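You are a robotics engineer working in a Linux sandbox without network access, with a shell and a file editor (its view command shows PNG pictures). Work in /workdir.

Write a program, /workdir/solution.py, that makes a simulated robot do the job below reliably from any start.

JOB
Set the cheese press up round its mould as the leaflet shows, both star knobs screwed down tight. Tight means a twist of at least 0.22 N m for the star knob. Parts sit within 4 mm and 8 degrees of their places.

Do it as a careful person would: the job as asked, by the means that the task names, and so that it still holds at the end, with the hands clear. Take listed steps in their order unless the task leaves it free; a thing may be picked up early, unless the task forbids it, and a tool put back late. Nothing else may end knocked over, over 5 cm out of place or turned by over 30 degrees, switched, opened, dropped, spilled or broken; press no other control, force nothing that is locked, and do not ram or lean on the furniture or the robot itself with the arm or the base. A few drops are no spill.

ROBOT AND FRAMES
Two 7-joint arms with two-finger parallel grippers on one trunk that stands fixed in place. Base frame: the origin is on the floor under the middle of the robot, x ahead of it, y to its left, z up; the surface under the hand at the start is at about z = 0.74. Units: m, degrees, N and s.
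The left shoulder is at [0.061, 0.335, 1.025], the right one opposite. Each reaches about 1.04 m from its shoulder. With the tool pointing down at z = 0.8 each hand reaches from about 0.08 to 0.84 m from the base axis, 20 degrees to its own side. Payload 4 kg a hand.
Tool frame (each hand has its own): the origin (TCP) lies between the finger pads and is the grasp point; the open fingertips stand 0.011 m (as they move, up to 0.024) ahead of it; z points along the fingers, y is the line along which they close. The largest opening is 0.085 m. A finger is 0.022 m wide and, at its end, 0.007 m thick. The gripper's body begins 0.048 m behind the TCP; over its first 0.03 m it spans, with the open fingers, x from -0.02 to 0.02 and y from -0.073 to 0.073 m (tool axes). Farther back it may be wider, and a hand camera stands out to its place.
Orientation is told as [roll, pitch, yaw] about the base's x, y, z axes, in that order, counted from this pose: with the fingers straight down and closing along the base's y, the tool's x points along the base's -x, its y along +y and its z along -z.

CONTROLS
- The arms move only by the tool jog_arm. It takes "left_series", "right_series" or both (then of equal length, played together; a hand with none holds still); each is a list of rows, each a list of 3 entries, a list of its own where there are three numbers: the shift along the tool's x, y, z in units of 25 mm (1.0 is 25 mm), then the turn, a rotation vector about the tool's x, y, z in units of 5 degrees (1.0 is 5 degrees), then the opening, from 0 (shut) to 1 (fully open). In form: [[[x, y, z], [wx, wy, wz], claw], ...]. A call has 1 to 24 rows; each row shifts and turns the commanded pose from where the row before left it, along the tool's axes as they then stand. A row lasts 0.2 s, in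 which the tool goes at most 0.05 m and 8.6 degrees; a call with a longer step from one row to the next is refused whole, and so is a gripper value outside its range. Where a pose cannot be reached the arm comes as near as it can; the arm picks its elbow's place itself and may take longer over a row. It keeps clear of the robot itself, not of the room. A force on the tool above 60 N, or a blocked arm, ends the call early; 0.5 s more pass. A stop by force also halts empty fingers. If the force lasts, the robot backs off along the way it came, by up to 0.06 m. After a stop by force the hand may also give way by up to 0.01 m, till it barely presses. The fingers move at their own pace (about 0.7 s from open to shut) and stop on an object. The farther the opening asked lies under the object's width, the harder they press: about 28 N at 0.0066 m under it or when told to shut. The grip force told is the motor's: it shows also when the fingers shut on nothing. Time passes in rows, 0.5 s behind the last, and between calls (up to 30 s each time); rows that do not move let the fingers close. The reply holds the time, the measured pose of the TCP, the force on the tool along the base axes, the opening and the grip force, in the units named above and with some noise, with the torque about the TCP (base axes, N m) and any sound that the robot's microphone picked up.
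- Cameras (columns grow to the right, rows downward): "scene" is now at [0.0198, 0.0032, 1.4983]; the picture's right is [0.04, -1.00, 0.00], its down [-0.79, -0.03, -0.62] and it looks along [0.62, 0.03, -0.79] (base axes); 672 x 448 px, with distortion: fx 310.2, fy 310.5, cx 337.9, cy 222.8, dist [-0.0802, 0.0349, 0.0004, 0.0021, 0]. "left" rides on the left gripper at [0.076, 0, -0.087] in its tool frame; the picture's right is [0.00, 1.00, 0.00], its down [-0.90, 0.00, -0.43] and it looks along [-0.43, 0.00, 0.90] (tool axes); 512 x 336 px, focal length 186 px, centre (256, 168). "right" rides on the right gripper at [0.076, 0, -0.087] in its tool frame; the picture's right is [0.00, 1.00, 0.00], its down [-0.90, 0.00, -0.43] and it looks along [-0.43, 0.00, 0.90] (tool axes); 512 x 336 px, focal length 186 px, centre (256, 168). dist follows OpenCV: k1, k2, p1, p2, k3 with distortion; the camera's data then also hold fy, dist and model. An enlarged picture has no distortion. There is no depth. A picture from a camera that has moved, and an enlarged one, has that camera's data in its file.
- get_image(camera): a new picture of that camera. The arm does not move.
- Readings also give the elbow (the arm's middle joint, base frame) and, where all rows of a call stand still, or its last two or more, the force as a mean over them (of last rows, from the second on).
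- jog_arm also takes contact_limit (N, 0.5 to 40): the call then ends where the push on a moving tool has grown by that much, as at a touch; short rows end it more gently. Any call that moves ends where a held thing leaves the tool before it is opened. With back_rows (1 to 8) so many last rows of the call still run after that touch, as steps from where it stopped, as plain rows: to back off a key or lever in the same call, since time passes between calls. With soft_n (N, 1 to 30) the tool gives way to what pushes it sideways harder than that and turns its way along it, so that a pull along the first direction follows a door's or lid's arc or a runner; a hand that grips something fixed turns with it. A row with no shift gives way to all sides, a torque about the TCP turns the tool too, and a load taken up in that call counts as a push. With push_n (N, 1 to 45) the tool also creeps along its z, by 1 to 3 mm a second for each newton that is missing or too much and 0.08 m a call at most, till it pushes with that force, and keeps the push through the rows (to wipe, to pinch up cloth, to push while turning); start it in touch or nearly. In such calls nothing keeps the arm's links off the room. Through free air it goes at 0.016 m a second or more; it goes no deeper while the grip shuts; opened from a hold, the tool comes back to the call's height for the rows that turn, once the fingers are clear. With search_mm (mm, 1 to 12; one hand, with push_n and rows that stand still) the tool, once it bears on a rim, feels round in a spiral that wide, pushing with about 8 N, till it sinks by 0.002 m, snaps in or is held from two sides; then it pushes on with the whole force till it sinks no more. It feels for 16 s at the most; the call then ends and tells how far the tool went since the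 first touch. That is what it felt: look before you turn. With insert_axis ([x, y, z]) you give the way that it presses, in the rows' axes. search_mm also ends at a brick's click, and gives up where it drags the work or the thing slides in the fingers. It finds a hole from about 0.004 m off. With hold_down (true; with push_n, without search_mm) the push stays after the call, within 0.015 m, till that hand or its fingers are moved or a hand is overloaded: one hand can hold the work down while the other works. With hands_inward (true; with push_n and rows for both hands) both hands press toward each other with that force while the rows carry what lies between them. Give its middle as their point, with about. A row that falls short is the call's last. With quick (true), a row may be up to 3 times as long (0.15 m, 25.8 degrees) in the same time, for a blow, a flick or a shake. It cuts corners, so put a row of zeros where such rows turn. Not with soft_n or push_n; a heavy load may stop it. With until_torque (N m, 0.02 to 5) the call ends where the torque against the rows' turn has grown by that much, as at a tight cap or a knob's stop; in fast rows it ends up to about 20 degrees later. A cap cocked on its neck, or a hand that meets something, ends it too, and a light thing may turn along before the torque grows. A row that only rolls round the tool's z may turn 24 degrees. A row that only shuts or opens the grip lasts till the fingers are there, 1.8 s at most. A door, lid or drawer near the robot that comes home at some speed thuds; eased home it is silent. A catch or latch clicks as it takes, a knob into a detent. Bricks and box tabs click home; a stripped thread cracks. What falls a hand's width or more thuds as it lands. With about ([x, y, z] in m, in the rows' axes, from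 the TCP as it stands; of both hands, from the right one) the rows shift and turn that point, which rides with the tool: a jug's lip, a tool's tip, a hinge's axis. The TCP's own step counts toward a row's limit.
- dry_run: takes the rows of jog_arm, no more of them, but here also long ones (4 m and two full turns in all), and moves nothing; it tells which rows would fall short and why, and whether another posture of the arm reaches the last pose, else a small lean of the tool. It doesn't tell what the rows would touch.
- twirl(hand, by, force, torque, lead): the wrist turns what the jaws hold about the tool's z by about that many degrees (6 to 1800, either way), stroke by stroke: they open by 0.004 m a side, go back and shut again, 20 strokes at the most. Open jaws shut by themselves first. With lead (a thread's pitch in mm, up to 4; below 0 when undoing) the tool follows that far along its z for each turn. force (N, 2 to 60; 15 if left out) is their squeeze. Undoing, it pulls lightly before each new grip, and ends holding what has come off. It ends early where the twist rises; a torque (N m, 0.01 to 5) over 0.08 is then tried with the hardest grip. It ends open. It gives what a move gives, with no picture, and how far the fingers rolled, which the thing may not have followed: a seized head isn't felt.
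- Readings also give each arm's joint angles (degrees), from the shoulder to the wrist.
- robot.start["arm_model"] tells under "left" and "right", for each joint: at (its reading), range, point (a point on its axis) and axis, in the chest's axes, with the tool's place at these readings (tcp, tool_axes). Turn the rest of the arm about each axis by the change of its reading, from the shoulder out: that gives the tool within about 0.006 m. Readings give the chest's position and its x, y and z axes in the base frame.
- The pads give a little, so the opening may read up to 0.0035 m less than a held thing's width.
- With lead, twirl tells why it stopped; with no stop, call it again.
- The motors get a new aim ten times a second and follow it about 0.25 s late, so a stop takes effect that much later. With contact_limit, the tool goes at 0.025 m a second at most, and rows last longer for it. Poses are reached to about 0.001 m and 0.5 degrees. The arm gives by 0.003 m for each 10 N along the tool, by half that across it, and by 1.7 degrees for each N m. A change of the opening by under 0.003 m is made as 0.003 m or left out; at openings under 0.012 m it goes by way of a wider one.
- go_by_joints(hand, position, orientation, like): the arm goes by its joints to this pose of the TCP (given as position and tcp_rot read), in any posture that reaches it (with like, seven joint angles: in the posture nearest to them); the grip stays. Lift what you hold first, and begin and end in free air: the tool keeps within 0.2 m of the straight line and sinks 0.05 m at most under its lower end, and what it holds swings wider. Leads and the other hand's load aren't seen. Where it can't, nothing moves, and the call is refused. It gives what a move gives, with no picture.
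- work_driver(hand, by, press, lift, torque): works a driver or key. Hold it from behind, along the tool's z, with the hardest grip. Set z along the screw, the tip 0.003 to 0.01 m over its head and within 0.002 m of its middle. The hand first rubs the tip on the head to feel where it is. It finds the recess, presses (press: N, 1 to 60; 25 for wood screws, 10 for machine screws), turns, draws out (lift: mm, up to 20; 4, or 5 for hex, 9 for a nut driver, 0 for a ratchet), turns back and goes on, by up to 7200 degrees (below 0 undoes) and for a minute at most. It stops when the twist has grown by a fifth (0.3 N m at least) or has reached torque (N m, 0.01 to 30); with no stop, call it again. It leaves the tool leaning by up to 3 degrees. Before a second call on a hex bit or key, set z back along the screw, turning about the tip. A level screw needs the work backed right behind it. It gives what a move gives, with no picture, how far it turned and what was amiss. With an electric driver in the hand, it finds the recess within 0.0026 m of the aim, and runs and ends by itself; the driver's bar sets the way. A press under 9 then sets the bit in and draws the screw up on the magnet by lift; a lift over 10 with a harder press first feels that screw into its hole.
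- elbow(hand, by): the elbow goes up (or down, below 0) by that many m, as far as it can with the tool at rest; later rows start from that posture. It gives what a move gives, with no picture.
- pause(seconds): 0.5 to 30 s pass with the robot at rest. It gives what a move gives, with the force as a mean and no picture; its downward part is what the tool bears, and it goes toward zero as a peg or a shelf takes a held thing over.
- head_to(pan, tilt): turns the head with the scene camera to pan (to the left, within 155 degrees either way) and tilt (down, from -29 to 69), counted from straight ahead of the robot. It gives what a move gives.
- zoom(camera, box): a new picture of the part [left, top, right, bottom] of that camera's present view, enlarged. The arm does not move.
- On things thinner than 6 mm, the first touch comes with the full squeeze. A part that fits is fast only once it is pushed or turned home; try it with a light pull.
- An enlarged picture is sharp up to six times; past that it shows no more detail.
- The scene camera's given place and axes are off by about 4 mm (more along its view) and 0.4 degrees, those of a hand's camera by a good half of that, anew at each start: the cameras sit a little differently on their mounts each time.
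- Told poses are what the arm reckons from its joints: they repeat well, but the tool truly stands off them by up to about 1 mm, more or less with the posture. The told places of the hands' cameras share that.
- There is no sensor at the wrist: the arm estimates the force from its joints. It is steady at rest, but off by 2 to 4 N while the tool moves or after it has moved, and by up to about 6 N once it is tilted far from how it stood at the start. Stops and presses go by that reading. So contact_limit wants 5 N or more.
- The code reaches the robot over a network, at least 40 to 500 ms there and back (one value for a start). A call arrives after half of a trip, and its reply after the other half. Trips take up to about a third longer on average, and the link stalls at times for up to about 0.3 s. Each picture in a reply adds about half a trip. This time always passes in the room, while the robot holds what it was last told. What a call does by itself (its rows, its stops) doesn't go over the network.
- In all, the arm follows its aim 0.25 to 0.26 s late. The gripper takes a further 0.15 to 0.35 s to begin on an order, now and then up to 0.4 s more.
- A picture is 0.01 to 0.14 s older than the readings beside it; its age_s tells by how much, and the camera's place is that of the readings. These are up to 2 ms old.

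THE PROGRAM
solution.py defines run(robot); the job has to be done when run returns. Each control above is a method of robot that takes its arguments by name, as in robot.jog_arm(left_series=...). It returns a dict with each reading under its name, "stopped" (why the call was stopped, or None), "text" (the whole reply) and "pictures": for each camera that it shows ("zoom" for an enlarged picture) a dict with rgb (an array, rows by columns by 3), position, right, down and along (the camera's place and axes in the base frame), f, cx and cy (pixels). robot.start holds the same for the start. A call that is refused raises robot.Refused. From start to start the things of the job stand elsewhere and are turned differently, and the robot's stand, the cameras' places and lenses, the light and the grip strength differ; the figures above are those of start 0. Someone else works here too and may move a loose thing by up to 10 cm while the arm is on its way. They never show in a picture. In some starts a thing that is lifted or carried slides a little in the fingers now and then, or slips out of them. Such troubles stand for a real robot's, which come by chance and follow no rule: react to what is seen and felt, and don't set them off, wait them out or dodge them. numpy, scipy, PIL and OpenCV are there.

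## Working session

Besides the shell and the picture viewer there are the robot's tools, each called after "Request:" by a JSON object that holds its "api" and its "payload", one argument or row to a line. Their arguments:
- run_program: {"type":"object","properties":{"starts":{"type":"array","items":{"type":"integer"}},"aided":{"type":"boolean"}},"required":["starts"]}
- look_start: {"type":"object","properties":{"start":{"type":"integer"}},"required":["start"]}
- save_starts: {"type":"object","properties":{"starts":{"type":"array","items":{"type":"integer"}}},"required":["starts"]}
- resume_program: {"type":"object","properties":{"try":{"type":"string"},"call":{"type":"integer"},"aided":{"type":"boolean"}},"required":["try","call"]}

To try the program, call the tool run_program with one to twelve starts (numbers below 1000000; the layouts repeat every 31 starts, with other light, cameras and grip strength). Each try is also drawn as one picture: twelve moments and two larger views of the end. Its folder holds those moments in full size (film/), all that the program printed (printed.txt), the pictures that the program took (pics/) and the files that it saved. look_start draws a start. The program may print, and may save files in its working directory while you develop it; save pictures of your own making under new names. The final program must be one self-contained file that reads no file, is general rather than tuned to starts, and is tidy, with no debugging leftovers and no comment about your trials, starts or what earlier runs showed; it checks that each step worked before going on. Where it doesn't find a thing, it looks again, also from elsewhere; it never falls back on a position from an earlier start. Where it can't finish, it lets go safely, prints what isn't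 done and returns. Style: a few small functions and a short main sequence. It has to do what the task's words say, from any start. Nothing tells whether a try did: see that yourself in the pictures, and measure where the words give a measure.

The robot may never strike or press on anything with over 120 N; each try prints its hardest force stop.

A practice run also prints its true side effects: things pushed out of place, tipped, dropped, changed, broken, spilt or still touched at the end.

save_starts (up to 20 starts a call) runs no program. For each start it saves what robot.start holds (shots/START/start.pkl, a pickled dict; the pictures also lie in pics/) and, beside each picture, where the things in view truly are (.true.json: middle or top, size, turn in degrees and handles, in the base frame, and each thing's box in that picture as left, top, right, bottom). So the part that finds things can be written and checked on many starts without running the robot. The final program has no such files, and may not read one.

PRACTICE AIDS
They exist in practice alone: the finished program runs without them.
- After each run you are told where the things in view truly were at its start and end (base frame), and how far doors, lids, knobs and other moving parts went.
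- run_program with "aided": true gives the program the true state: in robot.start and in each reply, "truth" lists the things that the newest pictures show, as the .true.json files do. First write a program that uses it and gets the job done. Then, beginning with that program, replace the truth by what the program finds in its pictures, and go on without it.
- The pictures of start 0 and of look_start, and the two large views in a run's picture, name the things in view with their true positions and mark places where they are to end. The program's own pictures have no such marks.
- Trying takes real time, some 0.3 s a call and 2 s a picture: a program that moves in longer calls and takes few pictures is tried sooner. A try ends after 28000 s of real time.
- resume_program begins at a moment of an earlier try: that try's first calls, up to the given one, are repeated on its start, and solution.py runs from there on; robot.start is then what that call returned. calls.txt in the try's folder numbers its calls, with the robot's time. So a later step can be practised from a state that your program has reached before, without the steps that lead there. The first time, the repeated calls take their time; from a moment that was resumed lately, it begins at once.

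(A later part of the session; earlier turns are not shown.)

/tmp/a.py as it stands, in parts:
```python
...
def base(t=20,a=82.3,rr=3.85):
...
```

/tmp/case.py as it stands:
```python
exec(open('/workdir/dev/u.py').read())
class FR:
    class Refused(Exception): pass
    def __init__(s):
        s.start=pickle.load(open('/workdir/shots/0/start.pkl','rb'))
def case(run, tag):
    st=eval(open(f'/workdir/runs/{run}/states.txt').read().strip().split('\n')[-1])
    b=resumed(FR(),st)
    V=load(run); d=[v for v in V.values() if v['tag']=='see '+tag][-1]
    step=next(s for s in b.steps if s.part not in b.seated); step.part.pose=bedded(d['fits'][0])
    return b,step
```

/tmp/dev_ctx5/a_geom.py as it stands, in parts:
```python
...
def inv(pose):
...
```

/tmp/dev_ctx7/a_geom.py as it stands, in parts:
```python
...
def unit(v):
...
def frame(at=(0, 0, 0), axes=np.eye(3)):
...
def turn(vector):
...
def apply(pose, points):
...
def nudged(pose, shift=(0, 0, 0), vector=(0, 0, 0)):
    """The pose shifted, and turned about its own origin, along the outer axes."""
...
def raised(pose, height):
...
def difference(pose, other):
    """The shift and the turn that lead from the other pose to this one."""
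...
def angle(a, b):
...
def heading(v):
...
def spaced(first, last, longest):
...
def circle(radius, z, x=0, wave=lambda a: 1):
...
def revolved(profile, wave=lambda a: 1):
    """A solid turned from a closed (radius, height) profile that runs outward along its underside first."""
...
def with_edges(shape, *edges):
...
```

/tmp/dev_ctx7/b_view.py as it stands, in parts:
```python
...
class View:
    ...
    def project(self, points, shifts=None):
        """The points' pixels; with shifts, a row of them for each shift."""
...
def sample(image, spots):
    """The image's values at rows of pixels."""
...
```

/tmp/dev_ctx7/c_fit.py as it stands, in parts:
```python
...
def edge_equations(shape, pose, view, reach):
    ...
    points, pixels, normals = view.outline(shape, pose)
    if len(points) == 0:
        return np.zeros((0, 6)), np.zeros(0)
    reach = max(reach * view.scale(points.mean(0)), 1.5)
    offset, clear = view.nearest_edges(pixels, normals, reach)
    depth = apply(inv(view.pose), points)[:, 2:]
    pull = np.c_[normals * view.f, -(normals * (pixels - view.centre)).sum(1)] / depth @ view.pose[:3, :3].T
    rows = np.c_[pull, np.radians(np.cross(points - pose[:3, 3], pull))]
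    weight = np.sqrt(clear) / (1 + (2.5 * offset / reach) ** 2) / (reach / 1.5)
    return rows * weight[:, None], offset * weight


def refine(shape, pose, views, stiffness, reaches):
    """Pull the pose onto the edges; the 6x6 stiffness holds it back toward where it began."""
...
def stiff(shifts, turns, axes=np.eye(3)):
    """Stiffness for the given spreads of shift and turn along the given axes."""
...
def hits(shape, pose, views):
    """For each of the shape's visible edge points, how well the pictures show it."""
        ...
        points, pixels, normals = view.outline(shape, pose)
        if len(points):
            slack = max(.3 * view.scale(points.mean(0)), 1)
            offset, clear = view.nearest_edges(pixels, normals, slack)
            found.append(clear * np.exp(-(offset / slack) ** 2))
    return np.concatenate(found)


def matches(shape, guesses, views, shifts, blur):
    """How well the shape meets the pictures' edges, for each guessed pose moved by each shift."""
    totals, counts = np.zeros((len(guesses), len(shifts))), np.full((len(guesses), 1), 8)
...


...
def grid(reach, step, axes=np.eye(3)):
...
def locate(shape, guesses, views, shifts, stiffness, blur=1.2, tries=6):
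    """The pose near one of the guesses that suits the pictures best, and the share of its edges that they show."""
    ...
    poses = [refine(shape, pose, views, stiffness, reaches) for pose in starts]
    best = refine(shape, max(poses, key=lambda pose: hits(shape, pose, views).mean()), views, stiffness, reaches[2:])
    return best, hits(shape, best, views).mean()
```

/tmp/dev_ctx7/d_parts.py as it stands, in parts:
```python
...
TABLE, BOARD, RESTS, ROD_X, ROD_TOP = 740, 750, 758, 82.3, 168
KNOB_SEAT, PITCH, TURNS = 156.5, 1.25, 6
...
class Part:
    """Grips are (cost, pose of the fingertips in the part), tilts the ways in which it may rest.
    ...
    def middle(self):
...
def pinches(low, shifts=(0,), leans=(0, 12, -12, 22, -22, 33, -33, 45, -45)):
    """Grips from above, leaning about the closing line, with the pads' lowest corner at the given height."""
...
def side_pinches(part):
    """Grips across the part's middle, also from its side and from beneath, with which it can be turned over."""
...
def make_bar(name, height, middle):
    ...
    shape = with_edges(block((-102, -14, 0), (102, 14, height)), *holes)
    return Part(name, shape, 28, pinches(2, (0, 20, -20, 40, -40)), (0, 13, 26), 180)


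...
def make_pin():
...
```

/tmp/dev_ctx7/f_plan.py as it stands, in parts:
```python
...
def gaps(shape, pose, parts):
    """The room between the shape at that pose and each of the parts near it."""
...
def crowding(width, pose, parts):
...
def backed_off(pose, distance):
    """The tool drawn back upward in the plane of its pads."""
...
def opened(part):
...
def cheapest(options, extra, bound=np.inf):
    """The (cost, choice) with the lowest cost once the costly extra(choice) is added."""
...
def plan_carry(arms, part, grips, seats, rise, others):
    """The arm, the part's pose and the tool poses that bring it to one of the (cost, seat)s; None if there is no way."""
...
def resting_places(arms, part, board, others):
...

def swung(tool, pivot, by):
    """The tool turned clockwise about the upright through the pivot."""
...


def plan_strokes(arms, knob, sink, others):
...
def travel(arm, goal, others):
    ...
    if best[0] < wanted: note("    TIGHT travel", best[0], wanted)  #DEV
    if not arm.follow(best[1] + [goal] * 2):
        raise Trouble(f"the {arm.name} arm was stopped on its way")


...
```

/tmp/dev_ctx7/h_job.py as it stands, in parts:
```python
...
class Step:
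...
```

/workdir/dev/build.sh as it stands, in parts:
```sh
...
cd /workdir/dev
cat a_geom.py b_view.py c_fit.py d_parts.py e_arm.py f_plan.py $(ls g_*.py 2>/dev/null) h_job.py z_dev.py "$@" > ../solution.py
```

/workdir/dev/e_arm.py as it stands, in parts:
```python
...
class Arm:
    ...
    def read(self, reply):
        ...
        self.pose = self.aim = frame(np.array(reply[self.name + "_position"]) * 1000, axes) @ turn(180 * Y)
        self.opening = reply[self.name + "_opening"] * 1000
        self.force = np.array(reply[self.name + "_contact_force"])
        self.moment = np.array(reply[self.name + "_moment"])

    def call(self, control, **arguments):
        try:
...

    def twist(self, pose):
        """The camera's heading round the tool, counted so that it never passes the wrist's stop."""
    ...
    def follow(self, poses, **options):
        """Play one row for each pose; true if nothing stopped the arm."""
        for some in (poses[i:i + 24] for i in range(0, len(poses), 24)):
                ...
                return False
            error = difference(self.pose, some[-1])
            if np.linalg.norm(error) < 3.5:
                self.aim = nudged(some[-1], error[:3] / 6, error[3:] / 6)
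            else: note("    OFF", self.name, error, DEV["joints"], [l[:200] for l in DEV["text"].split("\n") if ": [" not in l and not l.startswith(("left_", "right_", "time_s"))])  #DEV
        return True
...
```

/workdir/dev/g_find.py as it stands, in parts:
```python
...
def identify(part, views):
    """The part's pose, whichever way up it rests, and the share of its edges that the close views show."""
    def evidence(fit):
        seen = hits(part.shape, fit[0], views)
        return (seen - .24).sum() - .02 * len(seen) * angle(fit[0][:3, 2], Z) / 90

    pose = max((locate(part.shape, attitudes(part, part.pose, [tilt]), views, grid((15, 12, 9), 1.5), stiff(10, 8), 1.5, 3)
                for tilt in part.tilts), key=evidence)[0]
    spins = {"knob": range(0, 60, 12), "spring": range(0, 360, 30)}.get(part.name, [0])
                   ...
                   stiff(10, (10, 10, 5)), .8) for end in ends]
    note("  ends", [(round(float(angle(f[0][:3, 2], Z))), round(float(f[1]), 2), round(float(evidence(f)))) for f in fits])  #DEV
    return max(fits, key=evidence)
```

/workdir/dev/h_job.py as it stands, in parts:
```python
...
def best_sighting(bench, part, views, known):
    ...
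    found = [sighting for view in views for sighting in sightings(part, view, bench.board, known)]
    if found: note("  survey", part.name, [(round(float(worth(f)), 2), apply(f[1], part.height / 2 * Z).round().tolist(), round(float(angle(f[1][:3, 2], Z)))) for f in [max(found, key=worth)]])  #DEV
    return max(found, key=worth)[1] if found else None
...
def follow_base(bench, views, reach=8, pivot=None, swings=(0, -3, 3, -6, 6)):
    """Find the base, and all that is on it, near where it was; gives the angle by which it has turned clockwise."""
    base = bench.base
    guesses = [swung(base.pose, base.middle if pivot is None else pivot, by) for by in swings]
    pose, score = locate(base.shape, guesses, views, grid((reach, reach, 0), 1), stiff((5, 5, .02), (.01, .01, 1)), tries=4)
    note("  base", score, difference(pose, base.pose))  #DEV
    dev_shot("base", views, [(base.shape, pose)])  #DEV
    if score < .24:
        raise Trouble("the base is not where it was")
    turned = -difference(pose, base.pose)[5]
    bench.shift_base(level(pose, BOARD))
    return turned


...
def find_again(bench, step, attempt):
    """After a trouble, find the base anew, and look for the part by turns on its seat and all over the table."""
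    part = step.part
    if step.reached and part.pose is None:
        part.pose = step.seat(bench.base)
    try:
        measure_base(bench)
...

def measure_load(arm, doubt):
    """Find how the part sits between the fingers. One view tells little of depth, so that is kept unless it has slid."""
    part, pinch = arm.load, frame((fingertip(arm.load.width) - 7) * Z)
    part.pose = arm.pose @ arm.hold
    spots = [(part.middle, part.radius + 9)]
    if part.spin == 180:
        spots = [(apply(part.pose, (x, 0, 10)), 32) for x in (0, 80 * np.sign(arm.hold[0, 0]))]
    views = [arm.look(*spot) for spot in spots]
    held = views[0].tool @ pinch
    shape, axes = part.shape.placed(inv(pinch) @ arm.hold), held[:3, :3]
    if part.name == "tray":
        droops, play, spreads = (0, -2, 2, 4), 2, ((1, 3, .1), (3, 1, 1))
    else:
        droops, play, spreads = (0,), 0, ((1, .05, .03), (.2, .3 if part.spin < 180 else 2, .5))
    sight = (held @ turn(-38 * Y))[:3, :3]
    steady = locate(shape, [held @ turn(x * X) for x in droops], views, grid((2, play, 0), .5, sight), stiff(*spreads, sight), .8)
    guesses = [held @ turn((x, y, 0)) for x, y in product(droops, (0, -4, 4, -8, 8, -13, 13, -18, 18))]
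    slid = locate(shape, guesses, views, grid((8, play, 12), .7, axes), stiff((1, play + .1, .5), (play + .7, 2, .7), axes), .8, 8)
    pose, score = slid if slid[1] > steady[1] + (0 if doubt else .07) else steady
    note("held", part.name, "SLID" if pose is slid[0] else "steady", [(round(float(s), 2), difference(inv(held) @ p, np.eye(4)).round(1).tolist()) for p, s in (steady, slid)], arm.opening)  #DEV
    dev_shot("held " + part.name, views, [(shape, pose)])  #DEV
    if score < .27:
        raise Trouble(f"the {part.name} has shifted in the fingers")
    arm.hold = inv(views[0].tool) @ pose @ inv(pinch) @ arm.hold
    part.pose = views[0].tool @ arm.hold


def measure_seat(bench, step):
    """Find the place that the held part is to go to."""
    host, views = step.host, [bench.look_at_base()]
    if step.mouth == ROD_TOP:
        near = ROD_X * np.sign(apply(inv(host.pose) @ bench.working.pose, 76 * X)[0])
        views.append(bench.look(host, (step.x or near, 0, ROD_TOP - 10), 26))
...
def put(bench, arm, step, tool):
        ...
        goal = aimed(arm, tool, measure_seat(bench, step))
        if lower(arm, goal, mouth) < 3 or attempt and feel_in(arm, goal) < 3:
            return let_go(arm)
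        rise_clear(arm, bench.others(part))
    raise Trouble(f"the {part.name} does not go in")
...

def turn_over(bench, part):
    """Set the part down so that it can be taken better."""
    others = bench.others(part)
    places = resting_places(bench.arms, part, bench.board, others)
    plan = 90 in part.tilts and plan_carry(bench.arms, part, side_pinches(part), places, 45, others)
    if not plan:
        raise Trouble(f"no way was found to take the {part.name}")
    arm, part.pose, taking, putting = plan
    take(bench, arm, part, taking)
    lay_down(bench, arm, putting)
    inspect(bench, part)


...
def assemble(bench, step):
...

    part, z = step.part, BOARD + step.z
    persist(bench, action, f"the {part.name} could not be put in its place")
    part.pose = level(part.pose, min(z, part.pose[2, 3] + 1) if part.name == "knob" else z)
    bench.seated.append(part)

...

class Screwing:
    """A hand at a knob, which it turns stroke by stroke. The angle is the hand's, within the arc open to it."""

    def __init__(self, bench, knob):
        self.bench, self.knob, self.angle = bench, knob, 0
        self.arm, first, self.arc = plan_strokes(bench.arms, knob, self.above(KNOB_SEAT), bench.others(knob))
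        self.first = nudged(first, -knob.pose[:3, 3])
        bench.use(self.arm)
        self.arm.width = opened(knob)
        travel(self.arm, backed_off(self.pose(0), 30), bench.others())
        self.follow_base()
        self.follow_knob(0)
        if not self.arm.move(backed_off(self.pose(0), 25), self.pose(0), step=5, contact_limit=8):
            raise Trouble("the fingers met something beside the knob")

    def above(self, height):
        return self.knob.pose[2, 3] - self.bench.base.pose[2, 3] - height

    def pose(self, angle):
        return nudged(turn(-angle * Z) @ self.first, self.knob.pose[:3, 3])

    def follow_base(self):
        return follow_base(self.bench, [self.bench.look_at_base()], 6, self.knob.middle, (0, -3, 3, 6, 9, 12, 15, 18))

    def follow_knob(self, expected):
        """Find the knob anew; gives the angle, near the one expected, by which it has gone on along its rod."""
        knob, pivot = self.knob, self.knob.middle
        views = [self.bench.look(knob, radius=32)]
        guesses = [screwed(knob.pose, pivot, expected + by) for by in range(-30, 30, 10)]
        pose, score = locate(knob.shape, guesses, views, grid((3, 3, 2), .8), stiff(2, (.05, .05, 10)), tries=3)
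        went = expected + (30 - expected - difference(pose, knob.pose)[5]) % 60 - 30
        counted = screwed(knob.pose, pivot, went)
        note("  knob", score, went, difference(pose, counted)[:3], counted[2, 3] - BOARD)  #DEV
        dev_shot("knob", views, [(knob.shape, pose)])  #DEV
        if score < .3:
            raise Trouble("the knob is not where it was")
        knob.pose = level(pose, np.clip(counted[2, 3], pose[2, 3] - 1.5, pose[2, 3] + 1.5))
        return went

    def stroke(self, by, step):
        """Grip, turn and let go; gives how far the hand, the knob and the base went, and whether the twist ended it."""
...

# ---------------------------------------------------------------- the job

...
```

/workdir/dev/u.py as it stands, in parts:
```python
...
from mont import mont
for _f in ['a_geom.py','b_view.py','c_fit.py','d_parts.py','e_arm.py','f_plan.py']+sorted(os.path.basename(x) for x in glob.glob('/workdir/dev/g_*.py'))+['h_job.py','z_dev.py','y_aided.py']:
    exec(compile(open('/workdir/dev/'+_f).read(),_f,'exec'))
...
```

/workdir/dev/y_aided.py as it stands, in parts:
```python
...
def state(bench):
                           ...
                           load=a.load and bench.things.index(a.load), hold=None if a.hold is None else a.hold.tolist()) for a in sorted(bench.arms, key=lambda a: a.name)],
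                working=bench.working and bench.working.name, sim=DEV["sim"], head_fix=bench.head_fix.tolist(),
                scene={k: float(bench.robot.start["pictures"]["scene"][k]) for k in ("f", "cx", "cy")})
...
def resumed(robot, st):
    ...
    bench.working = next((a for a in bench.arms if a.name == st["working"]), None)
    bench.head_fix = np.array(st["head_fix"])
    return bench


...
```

```bash
cd /workdir/dev; python3 - <<'E'
def sub(f, a, b, n=1):
    s=open(f).read(); assert s.count(a)>=1, (f,a); assert n!=1 or s.count(a)==1,(f,a,s.count(a)); open(f,'w').write(s.replace(a,b))

# --- memory, evidence
sub('c_fit.py','''            if len(points):
                some = slice(None, None, 1 + len(points) // 140)
                spots = (view.project(points[some], shifts) + .5) * shrink - .5
                nx, ny = normals[some].T.astype(np.float32)
                found = sample(lines, spots)
                match = found[..., 0] * (nx * nx - ny * ny) + found[..., 1] * (2 * nx * ny)
                totals[i] += np.clip(match, -.1, .3).mean(1) * len(points)
                counts[i] += len(points)
''','''            if len(points) == 0:
                continue
            some = slice(None, None, 1 + len(points) // 140)
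            nx, ny = normals[some].T.astype(np.float32)
            for batch in (slice(j, j + 500) for j in range(0, len(shifts), 500)):
                found = sample(lines, (view.project(points[some], shifts[batch]) + .5) * shrink - .5)
                match = found[..., 0] * (nx * nx - ny * ny) + found[..., 1] * (2 * nx * ny)
                totals[i, batch] += np.clip(match, -.1, .3).mean(1) * len(points)
            counts[i] += len(points)
''')
sub('c_fit.py','''def matches(''','''def evidence(shape, pose, views):
    """How many more of the shape's edge points the pictures show than chance would."""
    return (hits(shape, pose, views) - .24).sum()


def matches(''')
sub('c_fit.py','''key=lambda pose: hits(shape, pose, views).mean()), views''','''key=lambda pose: evidence(shape, pose, views)), views''')
sub('g_find.py','''    def evidence(fit):
        seen = hits(part.shape, fit[0], views)
        return (seen - .24).sum() - .02 * len(seen) * angle(fit[0][:3, 2], Z) / 90
''','''    def worth(fit):
        return evidence(part.shape, fit[0], views) - len(hits(part.shape, fit[0], views)) * angle(fit[0][:3, 2], Z) / 4500
''')
sub('g_find.py','key=evidence)[0]','key=worth)[0]'); sub('g_find.py','float(evidence(f))','float(worth(f))'); sub('g_find.py','max(fits, key=evidence)','max(fits, key=worth)')

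# --- bar grips
sub('d_parts.py','''    return Part(name, shape, 28, pinches(2, (0, 20, -20, 40, -40)), (0, 13, 26), 180)''',
'''    grips = [(cost + extra, grip) for extra, low in ((0, 2), (2, 6)) for cost, grip in pinches(low, range(-60, 61, 20))]
    return Part(name, shape, 28, grips, (0, 13, 26), 180)''')

# --- elbow, falling short
sub('e_arm.py','''        self.opening = reply[self.name + "_opening"] * 1000
        self.force = np.array(reply[self.name + "_contact_force"])
        self.moment = np.array(reply[self.name + "_moment"])
''','''        self.opening = reply[self.name + "_opening"] * 1000
        self.elbow = np.array(reply[self.name + "_elbow"]) * 1000 - self.shoulder
        self.force = np.array(reply[self.name + "_contact_force"])  #DEV
        self.moment = np.array(reply[self.name + "_moment"])  #DEV
''')
sub('e_arm.py','''    def twist(self, pose):''','''    def raise_elbow(self):
        """Bring the elbow back to the top of its circle, from which it drifts as the arm moves."""
        along = unit(apply(self.pose, -WRIST * Z) - self.shoulder)
        out, up = (v - along * (v @ along) for v in (self.elbow, Z))
        if angle(out, up) > 16:
            before = self.pose  #DEV
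            self.call("elbow", hand=self.name, by=(np.linalg.norm(out) * unit(up)[2] - out[2]) / 1000)
            note("  elbow", self.name, angle(out, up), angle(self.elbow - along * (self.elbow @ along), up), difference(self.pose, before))  #DEV

    def twist(self, pose):''')
sub('e_arm.py','''            error = difference(self.pose, some[-1])
            if np.linalg.norm(error) < 3.5:
                self.aim = nudged(some[-1], error[:3] / 6, error[3:] / 6)
''','''            error = difference(self.pose, some[-1])
            if np.linalg.norm(error) < 3.5:
                self.aim = nudged(some[-1], error[:3] / 6, error[3:] / 6)
''')
s=open('e_arm.py').read()
i=s.index('            else: note("    OFF"'); j=s.index('\n',i)+1
s=s[:j]+'''            if np.linalg.norm(error) > 8:
                return False
'''+s[j:]
s=s.replace('true if nothing stopped the arm.','true if nothing stopped the arm or held it back.')
open('e_arm.py','w').write(s)
sub('f_plan.py','''    if not arm.follow(best[1] + [goal] * 2):
        raise Trouble(f"the {arm.name} arm was stopped on its way")
''','''    arm.raise_elbow()
    if not arm.follow(best[1] + [goal] * 2):
        raise Trouble(f"the {arm.name} arm was stopped on its way")
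    arm.raise_elbow()
    if np.linalg.norm(difference(arm.pose, goal)) > 1.6:
        note("    resync", difference(arm.pose, goal))  #DEV
        arm.aim = arm.pose
        arm.move(goal, goal)
''')
sub('f_plan.py','''def swung(tool''','''def plan_drag(arms, part, others):
    """The arm, the pose of its shut fingers on top of the part, and the shift that gives the part more room."""
    def cramped(shift):
        if min(gaps(part.shape, nudged(part.pose, share * shift + 2.5 * Z), others).min() for share in (.5, 1)) < 0:
            return np.inf
        return (np.maximum(1 - gaps(part.shape, nudged(part.pose, shift + 20 * Z), others) / 60, 0) ** 2).sum()

    shift = min((apply(turn(way * Z), 22 * X) for way in range(0, 360, 30)), key=cramped)
    top = frame((*part.middle[:2], apply(part.pose, part.shape.edges[:, :3])[:, 2].max()))
    tools = [(cost, top @ turn(by * Z) @ grip @ frame(-fingertip(0) * Z)) for cost, grip in pinches(1) for by in range(0, 360, 30)]
    options = [(cost + arm.strain(tool) + arm.strain(nudged(tool, shift)), (arm, tool, shift))
               for arm, (cost, tool) in product(arms, tools) if cramped(shift) < np.inf]
    return cheapest(options, lambda choice: sum(crowding(0, nudged(choice[1], by), others) for by in (0, shift)))[1]


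def swung(tool''')
sub('f_plan.py','''    options = [(cost + arm.strain(tool) + arm.strain(nudged(tool, shift)), (arm, tool, shift))
               for arm, (cost, tool) in product(arms, tools) if cramped(shift) < np.inf]
    return cheapest(options, lambda choice: sum(crowding(0, nudged(choice[1], by), others) for by in (0, shift)))[1]
''','''    options = [(cost + arm.strain(tool) + arm.strain(nudged(tool, shift)), (arm, tool, shift))
               for arm, (cost, tool) in product(arms, tools)]
    if cramped(shift) < np.inf:
        return cheapest(options, lambda choice: sum(crowding(0, nudged(choice[1], by), others) for by in (0, shift)))[1]
''')

# --- base
sub('h_job.py','''    pose, score = locate(base.shape, guesses, views, grid((reach, reach, 0), 1), stiff((5, 5, .02), (.01, .01, 1)), tries=4)
    note("  base", score, difference(pose, base.pose))  #DEV
    dev_shot("base", views, [(base.shape, pose)])  #DEV
    if score < .24:
        raise Trouble("the base is not where it was")
    turned = -difference(pose, base.pose)[5]
    bench.shift_base(level(pose, BOARD))
    return turned
''','''    pose, _ = locate(base.shape, guesses, views, grid((reach, reach, 0), 1), stiff((5, 5, .02), (.01, .01, 1)), tries=4)
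    bench.shift_base(level(pose, BOARD))
    note("  base", hits(base.shape, pose, views).mean(), difference(pose, before))  #DEV
    dev_shot("base", views, [(base.shape, pose)])  #DEV
    if hits(base.shape, pose, views).mean() < .24:
        bench.shift_base(before)
        raise Trouble("the base is not where it was")
    return -difference(pose, before)[5]
''')
sub('h_job.py','''    base = bench.base
    guesses = [swung(base.pose,''','''    base, before = bench.base, bench.base.pose
    guesses = [swung(before,''')

# --- held part
s=open('h_job.py').read()
i=s.index('def measure_load'); j=s.index('def measure_seat')
s=s[:i]+'''def measure_load(arm, doubt):
    """Find how the part sits between the fingers: as it was taken, slid along the upright and tipped, or anyhow.
    One view tells little of depth, so the freer fits have to suit it better, unless the others are in doubt."""
    def fit(tips, reach, spreads, axes):
        guesses = [held @ turn((x, y, 0)) for x, y in product(droops, tips)]
        return locate(shape, guesses, views, grid(reach, .6, axes), stiff(*spreads, axes), .8)[0]

    part, pinch = arm.load, frame((fingertip(arm.load.width) - 7) * Z)
    part.pose = arm.pose @ arm.hold
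    spots = [(part.middle, part.radius + 9)]
    if part.spin == 180:
        spots = [(apply(part.pose, (x, 0, 10)), 32) for x in (0, 80 * np.sign(arm.hold[0, 0]))]
    views = [arm.look(*spot) for spot in spots]
    held, shape = views[0].tool @ pinch, part.shape.placed(inv(pinch) @ arm.hold)
    sight, upright = ((held @ turn(by * Y))[:3, :3] for by in (-38, heading(-held[2, [2, 0]])))
    droops, play, tips = (0, -2, 2, 4) if part.name == "tray" else (0,), 2 * (part.name == "tray"), (0, -4, 4, -8, 8, -13, 13, -18, 18)
    poses = [fit((0,), (2, play, 0), ((1, play + .05, .03), (play + .2, 2 if part.spin == 180 else .3 + play / 3, .5)), sight),
             fit(tips, (0, play, 16), ((.04, play + .1, 1), (play + .7, 2, .7)), upright),
             fit(tips, (8, play, 12), ((1, play + .1, .5), (play + .7, 2, .7)), upright)]
    count = max(len(hits(shape, pose, views)) for pose in poses)
    worths = [evidence(shape, pose, views) / count + .24 for pose in poses]
    pose = poses[np.argmax(worths - np.array([0, .07, .25]) * (not doubt))]
    note("held", part.name, ["steady", "SLID", "ANY"][[p is pose for p in poses].index(True)], [(round(float(s), 2), difference(inv(held) @ p, np.eye(4)).round(1).tolist()) for p, s in zip(poses, worths)], arm.opening)  #DEV
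    dev_shot("held " + part.name, views, [(shape, pose)])  #DEV
    dev_hold(arm, pinch)  #DEV
    if hits(shape, pose, views).mean() < .27:
        raise Trouble(f"the {part.name} has shifted in the fingers")
    arm.hold = inv(views[0].tool) @ pose @ inv(pinch) @ arm.hold
    part.pose = views[0].tool @ arm.hold


'''+s[j:]
open('h_job.py','w').write(s)
open('z_dev.py','a').write('''

def dev_hold(arm, pinch):
    open("holds.txt", "a").write(repr((DEV["n"], arm.load.name, arm.hold.tolist())) + "\\n")
''')
sub('h_job.py','''        if lower(arm, goal, mouth) < 3 or attempt and feel_in(arm, goal) < 3:
            return let_go(arm)
''','''        height = lower(arm, goal, mouth)
        if height > 3 and (attempt or height < mouth - 12):
            height = feel_in(arm, goal)
        if -9 < height < 3:
            return let_go(arm)
''')

# --- dragging
sub('h_job.py','''def turn_over(bench, part):
    """Set the part down so that it can be taken better."""
    others = bench.others(part)
    places = resting_places(bench.arms, part, bench.board, others)
    plan = 90 in part.tilts and plan_carry(bench.arms, part, side_pinches(part), places, 45, others)
    if not plan:
        raise Trouble(f"no way was found to take the {part.name}")
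    arm, part.pose, taking, putting = plan
    take(bench, arm, part, taking)
    lay_down(bench, arm, putting)
    inspect(bench, part)
''','''def drag(bench, arm, part, tool, shift):
    """Press shut fingers on the part and draw it along."""
    bench.use(arm)
    arm.width = 0
    travel(arm, raised(tool, 30), bench.others())
    arm.move(raised(tool, 1), step=5, contact_limit=8)
    arm.follow([arm.aim] * 6 + arm.route([arm.aim, nudged(arm.aim, shift)], 2.5), push_n=12)
    note("dragged", difference(arm.pose, tool), arm.force)  #DEV
    part.pose = nudged(part.pose, .7 * shift)
    draw_off(arm)


def make_handier(bench, part):
    """Turn the part over, or draw it out of a tight place, so that it can be taken better."""
    others = bench.others(part)
    places = resting_places(bench.arms, part, bench.board, others)
    if plan := 90 in part.tilts and plan_carry(bench.arms, part, side_pinches(part), places, 45, others):
        arm, part.pose, taking, putting = plan
        take(bench, arm, part, taking)
        lay_down(bench, arm, putting)
    elif plan := plan_drag(bench.arms, part, others):
        drag(bench, plan[0], part, *plan[1:])
    else:
        raise Trouble(f"no way was found to take the {part.name}")
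    inspect(bench, part)
''')
sub('h_job.py','        turn_over(bench, part)\n','        make_handier(bench, part)\n')
sub('h_job.py','''    part, z = step.part, BOARD + step.z
    persist(bench, action, f"the {part.name} could not be put in its place")
    part.pose = level(part.pose, min(z, part.pose[2, 3] + 1) if part.name == "knob" else z)
''','''    part = step.part
    persist(bench, action, f"the {part.name} could not be put in its place")
    part.pose = level(part.pose, BOARD + step.z)
''')

# --- screwing
s=open('h_job.py').read()
i=s.index('class Screwing'); j=s.index('# ---------------------------------------------------------------- the job')
s=s[:i]+'''class Screwing:
    """A hand at a knob, which it turns stroke by stroke. The angle is the hand's, within the arc open to it.
    The step's height follows the knob down its rod."""

    def __init__(self, bench, step):
        self.bench, self.step, self.knob, self.angle = bench, step, step.part, 0
        self.arm, first, self.arc = plan_strokes(bench.arms, self.knob, step.z - KNOB_SEAT, bench.others(self.knob))
        self.first = nudged(first, -self.knob.pose[:3, 3])
        bench.use(self.arm)
        self.arm.width = opened(self.knob)
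        travel(self.arm, backed_off(self.pose(0), 30), bench.others())
        self.look(0)
        if not self.arm.move(backed_off(self.pose(0), 25), self.pose(0), step=5, contact_limit=8):
            raise Trouble("the fingers met something beside the knob")

    def pose(self, angle):
        return nudged(turn(-angle * Z) @ self.first, self.knob.pose[:3, 3])

    def look(self, turned):
        """Find base and knob after the hand has turned so far; gives the angles by which they have gone along."""
        bench, knob = self.bench, self.knob
        self.step.z -= PITCH * turned / 360
        dragged = follow_base(bench, [bench.look_at_base()], 9, knob.middle, (0, -3, 3, 6, 9, 12, 15, 18))
        views, expected = [bench.look(knob, radius=32)], turned - dragged
        guesses = [screwed(knob.pose, knob.middle, expected + by) for by in range(-30, 30, 10)]
        pose, score = locate(knob.shape, guesses, views, grid((3, 3, 2), .8), stiff(2, (.05, .05, 10)), tries=3)
        went = expected + (30 - expected - difference(pose, knob.pose)[5]) % 60 - 30
        note("  knob", score, went, difference(pose, screwed(knob.pose, knob.middle, went))[:3], self.step.z + PITCH * (turned - went) / 360)  #DEV
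        dev_shot("knob", views, [(knob.shape, pose)])  #DEV
        if score < .3:
            raise Trouble("the knob is not where it was")
        seen = pose[2, 3] - BOARD
        self.step.z = np.clip(self.step.z + PITCH * (turned - went) / 360, seen - 2.5, seen + 1.8)
        knob.pose = level(pose, BOARD + self.step.z)
        return dragged, went

    def stroke(self, by, step):
        """Grip, turn and let go; gives how far the hand, the base and the knob went, and whether the twist ended it."""
        arm, knob = self.arm, self.knob
        start = self.angle if self.angle + by <= self.arc else 0
        arm.raise_elbow()
        if not arm.follow([self.pose(a) for a in spaced(self.angle, start, 8)] + [self.pose(start)]):
            raise Trouble("the hand could not turn back")
        arm.grip(0)
        if not -4 < arm.opening - knob.width < 4:
            raise Trouble("the fingers missed the knob")
        by, gripped = min(by, self.arc), self.pose(start)
        stopped = not arm.follow([screwed(gripped, knob.middle, a) for a in spaced(0, by, step)[1:]], until_torque=.55)
        turned = by / 2 - difference(arm.pose, swung(gripped, knob.middle, by / 2))[5]
        note("turned", turned, stopped, difference(arm.pose, screwed(gripped, knob.middle, turned))[:3], arm.force, arm.moment[2], arm.opening)  #DEV
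        self.angle = start + turned
        arm.grip(opened(knob))
        return turned, *self.look(turned), stopped

    def run_down(self):
        """Turn the knob briskly until it is just over the bar, or resists."""
        for _ in range(90):
            left = (self.step.z - KNOB_SEAT) / PITCH * 360 - 15
            if left < 20:
                return
            turned, dragged, went, stopped = self.stroke(left, 8)
            if abs(turned - went) > 22 or dragged > 4 or stopped and went < 6:
                return
        raise Trouble("the knob does not run down")

    def tighten(self):
        """Turn on in short strokes until the knob stands fast while the fingers slip on it, the twist stops
        the hand, or the whole press turns along; gives how far the knob went."""
        total = resisted = went = 0
        while resisted < 40:
            turned, dragged, went, stopped = self.stroke(14 if went > 4 else 8, 2)
            total += went
            resisted = 40 if dragged > 4 else 0 if went > 4 else resisted + (20 if stopped else max(turned, 1))
            if total > 1200:
                raise Trouble("the knob does not tighten")
        return total


def screw_down(bench, attempt):
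    """Run the first knob down to the bar, so that the bar stays level, and tighten both by turns until neither gives."""
    first, second = bench.steps[-2:]
    if attempt:
        free_hand(bench)
        for step in (first, second):
            bench.seated = [part for part in bench.seated if part is not step.part]
            assemble(bench, step)
    hand = Screwing(bench, first)
    hand.run_down()
    draw_off(hand.arm)
    for visit, step in enumerate([second, first] * 3):
        hand = Screwing(bench, step)
        hand.run_down()
        went = hand.tighten()
        draw_off(hand.arm)
        note("TIGHT", visit, went)  #DEV
        if visit and went < 10:
            return
    raise Trouble("the knobs do not stay tight")


'''+s[j:]
open('h_job.py','w').write(s)
sub('y_aided.py','''working=bench.working and''','''zs=[float(s.z) for s in bench.steps], working=bench.working and''')
sub('y_aided.py','''    bench.head_fix = np.array(st["head_fix"])
''','''    bench.head_fix = np.array(st["head_fix"])
    for s, z in zip(bench.steps, st.get("zs", [])): s.z = z
''')
E
./build.sh y_aided.py; python3 undef.py; cat /tmp/sv.py | head -60
```

```text
unused {'run', 'aided_bench', 'resumed', 'dev_truth'}
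exec(open('/workdir/dev/u.py').read())
from multiprocessing import Pool
cv2.setNumThreads(1)
class FakeRobot:
    Refused=Exception
    start=pickle.load(open('/workdir/shots/0/start.pkl','rb'))
def prep(run):
    c=pickle.load(open(f'/tmp/svc/{run}.pkl','rb')); v=View(c['pic'],c['pose'],faint=.45); T=c['truth']
    b=Bench(FakeRobot())
    seen,_=find_board(v); b.board.pose=level(seen,TABLE); v.pose=b.board.pose@inv(seen)@v.pose
    b.leaflet.pose=find_leaflet(v,b.board)
    b.base.pose=level(max(sightings(b.base,v,b.board,[b.leaflet]),key=lambda f:f[0])[1],BOARD)
    tb=next(t for t in T if 'base' in t['name']); off=np.r_[np.array(tb['centre'][:2])*1000-b.base.pose[:2,3],0]
    v.pose=nudged(v.pose,off); b.shift([b.board,b.leaflet,b.base],frame(off))
    return b,v,T,off,c
def one(run):
    t0=time.process_time()
    b,v,T,off,c=prep(run)
    known=[b.leaflet,make_plate(b.base.pose)]; out=[]
    for name in TONES:
        for p in [p for p in b.things if p.name==name]:
            F=sorted(sightings(p,v,b.board,known),key=lambda f:-f[0])
            if not F: out.append(f"   {p.name} NONE"); continue
            p.pose=F[0][1]; known.append(p)
            ts=[t for t in T if t['name']==NAMES[p.name]]
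            def err(pose):
                m=apply(pose,p.height/2*Z); t=min(ts,key=lambda t:np.linalg.norm(np.array(t['centre'])*1000-m)); return m-np.array(t['centre'])*1000,t
            e,t=err(p.pose); dy=(heading(p.pose[:3,0])-t['yaw']+90)%180-90 if p.spin==180 else 0
            tl=angle(p.pose[:3,2],Z); wrong=[f[0] for f in F if np.linalg.norm(err(f[1])[0])>25]; mg=F[0][0]-wrong[0] if wrong else 9
            if np.linalg.norm(e)>13 or abs(dy)>2.5 or abs(tl-min(t['tilt'],180-t['tilt']))>40 or mg<.12: out.append(f"   {p.name} err {e.round(0)} dyaw {dy:.0f} tilt {tl:.0f}/{t['tilt']} score {F[0][0]:.2f} margin {mg:.2f} at {t['centre']}")
    return "\n".join([f"{run} off {off[:2].round(1)} t {time.process_time()-t0:.0f}"]+out)
if __name__=='__main__':
    runs=[r for r in sorted(os.path.basename(x)[:-4] for x in glob.glob('/tmp/svc/*.pkl')) if not sys.argv[1:] or any(a in r for a in sys.argv[1:])]
    with Pool(2) as p:
        for r in p.imap(one,runs): print(r,flush=True)
```

```bash
cd /workdir/dev; python3 - <<'E'
s=open('h_job.py').read()
s=s.replace('''            if total > 1200:
                raise Trouble("the knob does not tighten")
        return total
''','''            if total > 1200:
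                raise Trouble("the knob does not tighten")
        if self.step.z > KNOB_SEAT + 2:
            raise Trouble("the knob sticks above the bar")
        return total
''')
open('h_job.py','w').write(s)
E
cat > /tmp/c2.py <<'E'
exec(open('/tmp/case.py').read())
def dev_hold(*a): pass
for run in ('028_start104','028_start97','028_start93','028_start103'):
    V=load(run); d=[v for v in V.values() if v['tag']=='held pin'][0]; v=mk(d)
    b=Bench(FR()); arm=b.arms[0]; pin=make_pin()
    holds=[inv(g@frame(-fingertip(pin.width)*Z)) for c,g in pin.grips]
    hold=max(holds,key=lambda h:evidence(pin.shape,refine(pin.shape,v.tool@h,[v],stiff(1,.2),(2,1,.5)),[v]))
    arm.load,arm.hold,arm.pose=pin,hold,v.tool; arm.look=lambda *a:v
    print(run,angle(hold[:3,2],-Z)); t=time.process_time(); measure_load(arm,False); print(time.process_time()-t)
for run,tag in (('028_start102','pale bar'),('028_start99','dark bar'),('028_start101','dark bar')):
    b,step=case(run,tag); p=step.part; t=time.process_time()
    plan=plan_carry(b.arms,p,p.grips,[(0,step.seat(b.base))],step.mouth-step.z+30,b.others(p))
    if not plan:
        arm,tool,shift=plan_drag(b.arms,p,b.others(p)); print(arm.name,tool[:3,3],angle(tool[:3,2],-Z),arm.twist(tool),shift)
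        p.pose=nudged(p.pose,shift*.6); plan_carry(b.arms,p,p.grips,[(0,step.seat(b.base))],step.mouth-step.z+30,b.others(p))
    print(time.process_time()-t)
E
export OMP_NUM_THREADS=1; python3 /tmp/c2.py; ls /tmp/svc | wc -l;  /usr/bin/time -v python3 /tmp/sv.py 2>&1 | grep -E "^[0-9]|^   [a-z]|Maximum res|Elapsed" | cut -c1-150
```

```text
028_start104 33.00000000000001
held pin SLID [(0.5, [0.2, 0.0, 0.1, 0.4, 0.1, 0.0]), (0.61, [0.1, 0.2, -0.2, 0.8, -0.5, -0.1]), (0.67, [6.2, 0.0, -10.1, 0.1, -7.9, 0.0])] 85.30
1.724469586
028_start97 33.00000000000001
held pin SLID [(0.39, [0.3, -0.0, 0.2, -0.4, -0.0, 0.1]), (0.64, [1.7, 0.1, -4.4, -0.4, -5.7, -0.5]), (0.62, [3.0, -0.2, 13.0, -1.0, 3.2, -0.0])] 85.30
1.5956572899999997
028_start93 11.999999999999988
held pin steady [(0.38, [-0.0, 0.0, -0.0, -0.3, 0.1, 0.2]), (0.4, [0.0, -0.1, -0.2, -0.5, 0.3, -0.0]), (0.41, [-5.8, 0.0, 11.0, 0.1, -8.3, 0.0])] 85.30
1.6539377110000002
028_start103 11.999999999999988
held pin steady [(0.39, [-0.1, -0.0, -0.1, 0.1, 0.2, 0.0]), (0.45, [0.0, -0.1, 14.9, 0.5, -7.6, 0.4]), (0.53, [8.1, -0.1, 3.6, -0.0, -10.7, 0.6])] 85.30
1.9711426359999997
plan pale bar 10.22 (left 28.94 12.00 93.29 94.02)
3.9651019190000003
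plan dark bar inf None
left [423.03  -1.35 777.22] 0.0 0.0 [-19.05  11.     0.  ]
plan dark bar 4.90 (right 22.00 22.00 -88.45 -92.63)
4.863856586000001
plan dark bar 13.18 (right 22.00 22.00 94.42 -88.24)
3.5903764929999973
30
```

```bash
cd /workdir; grep -h "plan pin" runs/028_start*/log.txt | cut -c1-90 | head -8; cat > /tmp/c3.py <<'E'
exec(open('/tmp/case.py').read())
ims=[]
for run,lean in (('028_start104',22),('028_start97',22),('028_start93',12),('028_start103',0),('028_start96',0),('028_start95',0)):
    L=open(f'/workdir/runs/{run}/log.txt').read(); lean=float(L.split('plan pin')[1].split()[2])
    V=load(run); d=[v for v in V.values() if v['tag']=='held pin'][0]; v=mk(d); pin=make_pin()
    holds=[h for c,g in pin.grips if abs(angle((h:=inv(g@frame(-fingertip(pin.width)*Z)))[:3,2],-Z)-lean)<2]
    ev=[(evidence(pin.shape,p:=refine(pin.shape,v.tool@h,[v],stiff(1,.2),(2,1,.5)),[v]),p,h) for h in holds]
    e,p,h=max(ev,key=lambda x:x[0]); print(run,lean,[round(x[0]) for x in ev],h[:3,2:].T.round(2).tolist(),hits(pin.shape,p,[v]).mean(),len(hits(pin.shape,p,[v])),v.f)
    im=draw(v,pin.shape,p,k=4); c=v.project(apply(p,[(0,0,45)]))[0]*4
    x,y=int(c[0]),int(c[1]); im=np.pad(im,((400,400),(0,0),(0,0)))[y+400-420:y+400+300,x-150:x+150]; ims.append(im)
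cv2.imwrite('/tmp/m.png',np.hstack(ims)[:,:,::-1])
E
python3 /tmp/c3.py; (export OMP_NUM_THREADS=1; python3 /tmp/sv.py > /tmp/sv.out 2>&1 &) 
```

```text
[726 r1299 c252] plan pin 0.80 (right 12.00 12.00 111.24 31.72)
[937 r1474 c261] plan pin 0.00 (right 0.00 0.00 -94.62 97.70)
[782 r1361 c223] plan pin 2.99 (left 22.00 22.00 -65.00 -65.02)
[1208 r2040 c343] plan pin inf None
[1208 r2043 c345] plan pin inf None
[1321 r2159 c371] plan pin inf None
[1321 r2163 c375] plan pin inf None
[665 r1234 c216] plan pin 0.80 (right 12.00 12.00 -70.36 5.92)
028_start104 22.0 [-19, -2, 44, -48] [[0.37, 0.0, -0.93], [-21.52, -0.0, 65.52]] 0.44268064197322354 217 584.7
028_start97 22.0 [-23, -10, 9, -35] [[0.37, 0.0, -0.93], [-21.52, -0.0, 65.52]] 0.2794647443766315 223 577.6
028_start93 12.0 [-31, -13, 34, -39] [[0.21, 0.0, -0.98], [-11.84, -0.0, 67.23]] 0.39925247377704626 214 580.9
028_start103 0.0 [22, -2] [[0.0, 0.0, -1.0], [0.0, -0.0, 66.47]] 0.3443393117279362 212 546.7
028_start96 0.0 [76, -17] [[0.0, 0.0, -1.0], [0.0, -0.0, 66.47]] 0.6005105778001695 211 567.7
028_start95 0.0 [24, 3] [[0.0, 0.0, -1.0], [0.0, -0.0, 66.47]] 0.350514562728701 213 556.6
```

View /tmp/m.png

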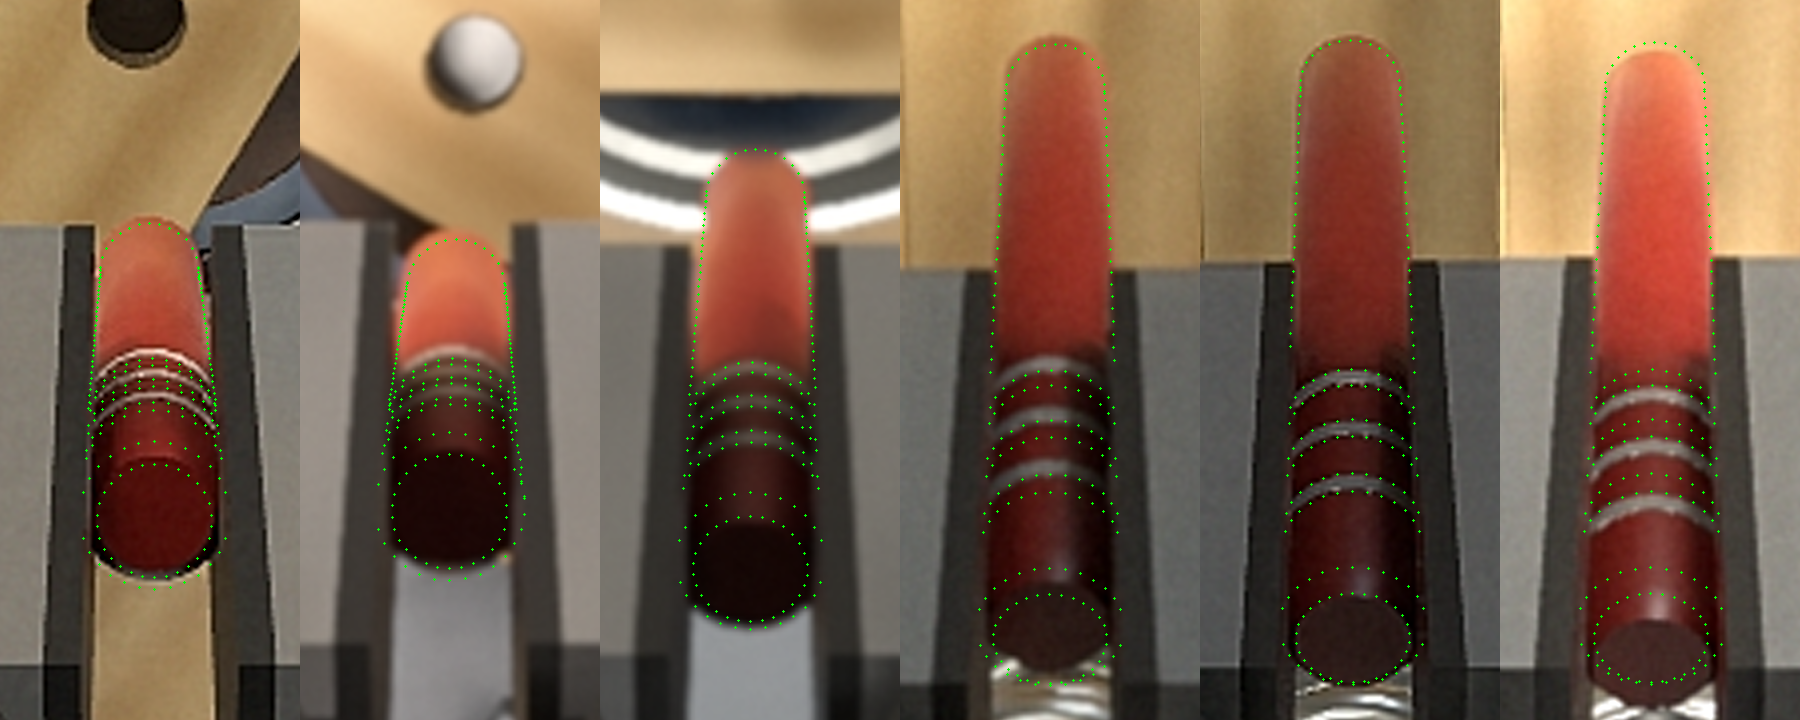

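```bash
cd /workdir; cat > /tmp/c4.py <<'E'
exec(open('/tmp/case.py').read())
C=[]
for run in ('028_start104','028_start97','028_start93','028_start103','028_start96','028_start95','028_start99','028_start101'):
    L=open(f'/workdir/runs/{run}/log.txt').read(); lean=float(L.split('plan pin')[1].split()[2])
    V=load(run); d=[v for v in V.values() if v['tag']=='held pin'][0]; v=mk(d); pin=make_pin()
    holds=[h for c,g in pin.grips if abs(angle((h:=inv(g@frame(-fingertip(pin.width)*Z)))[:3,2],-Z)-lean)<2]
    h=max(holds,key=lambda h:evidence(pin.shape,refine(pin.shape,v.tool@h,[v],stiff(1,.2),(2,1,.5)),[v]))
    S=[x for x in V.values() if x['tag']=='see pin'][:2]
    C.append((run,v,h,[mk(x) for x in S],S[0]['fits'][0]))
pickle.dump([(c[0],c[2]) for c in C],open('/tmp/pinholds.pkl','wb'))
def shape(side,z0=46,dz=5,r=3.8,rt=2.9,ch=.9,outer=False):
    s=revolved([(0,0),(rt,0),(r,ch),(r,64-ch),(rt,64),(0,64)])
    if not outer: s.edges=s.edges[np.abs(s.edges[:,2]-64+ch)>.01]
    return with_edges(s,*[circle(r,z0+dz*i+k*side) for i in range(3) for k in (-1,1)])
def sc(s):
    a=[];b=[];ds=[]
    for run,v,h,S,p in C:
        sight=(v.tool@turn(-38*Y))[:3,:3]
        q,x=locate(s,[v.tool@h],[v],grid((1.5,0,0),.3,sight),stiff((1,.2,.03),(.2,.3,.5),sight),.8,3); a.append(x); ds.append(apply(inv(v.tool),q[:3,3])[0]-h[0,3])
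        b.append(locate(s,[p],S,grid((0,0,1.5),.5),stiff(2,2),.8,2)[1])
    return np.round(np.mean(a),3),np.round(np.mean(b),3),np.round(a,2),np.round(ds,1)
for k in [dict(side=.8,outer=True),dict(side=.8),dict(side=.6),dict(side=.5),dict(side=.4),dict(side=.5,z0=45.5),dict(side=.5,z0=46.5),dict(side=.5,r=3.7),dict(side=.5,r=3.9),dict(side=.5,rt=3.1),dict(side=.5,rt=2.7),dict(side=.5,ch=.6)]:
    print(k,*sc(shape(**k)))
E
OMP_NUM_THREADS=1 python3 /tmp/c4.py; cat /tmp/sv.out | cut -c1-140; ps aux | grep sv.py | head -3 | awk '{print $6/1000}'
```

```text
{'side': 0.8, 'outer': True} 0.505 0.565 [0.56 0.35 0.41 0.54 0.62 0.64 0.44 0.49] [ 0.7  0.8  0.   0.5  0.  -1.  -0.2 -0.3]
{'side': 0.8} 0.524 0.582 [0.52 0.35 0.44 0.6  0.65 0.67 0.47 0.49] [ 0.7  0.5  0.   0.5  0.  -1.  -0.2 -0.2]
{'side': 0.6} 0.526 0.564 [0.58 0.36 0.43 0.55 0.67 0.65 0.49 0.49] [ 0.7  0.7 -0.1  0.5  0.  -1.  -0.3 -0.3]
{'side': 0.5} 0.519 0.566 [0.59 0.36 0.44 0.52 0.64 0.62 0.49 0.48] [ 0.7  0.7 -0.1  0.5  0.  -1.1 -0.6 -0.7]
{'side': 0.4} 0.521 0.577 [0.61 0.37 0.46 0.5  0.62 0.59 0.5  0.52] [ 0.7  0.7 -0.2  0.5 -0.  -1.1 -0.6 -0.7]
{'side': 0.5, 'z0': 45.5} 0.518 0.545 [0.59 0.37 0.42 0.54 0.63 0.63 0.47 0.49] [ 0.6  0.5 -0.3  0.5 -0.4 -1.1 -0.7 -0.6]
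{'side': 0.5, 'z0': 46.5} 0.504 0.574 [0.61 0.41 0.45 0.47 0.6  0.55 0.48 0.47] [ 0.7  0.8 -0.1  0.5  0.1 -1.  -0.5 -0.3]
{'side': 0.5, 'r': 3.7} 0.508 0.552 [0.54 0.35 0.45 0.54 0.64 0.59 0.48 0.47] [ 0.8  0.8  0.   0.6  0.1 -1.  -0.5 -0.7]
{'side': 0.5, 'r': 3.9} 0.523 0.538 [0.63 0.38 0.44 0.51 0.63 0.6  0.47 0.52] [ 0.6  0.6 -0.3  0.4 -0.1 -1.1 -0.7 -0.4]
{'side': 0.5, 'rt': 3.1} 0.529 0.566 [0.63 0.42 0.46 0.48 0.63 0.65 0.45 0.52] [ 0.7  0.7 -0.1  0.5  0.  -1.  -0.5 -0.3]
{'side': 0.5, 'rt': 2.7} 0.501 0.547 [0.56 0.36 0.42 0.5  0.63 0.6  0.46 0.48] [ 0.7  0.7 -0.1  0.5  0.  -1.  -0.6 -0.3]
{'side': 0.5, 'ch': 0.6} 0.521 0.565 [0.59 0.36 0.45 0.52 0.64 0.62 0.51 0.5 ] [ 0.6  0.7 -0.1  0.4 -0.1 -1.1 -0.5 -0.3]
016_start0 off [-1.6 -5.7] t 41
016_start1 off [ 4.2 -0.6] t 42
   pin err [ 0. -1. -0.] dyaw 0 tilt 1/0 score 0.80 margin 0.11 at [0.536, -0.233, 0.782]
85.516
232.412
229.508
```

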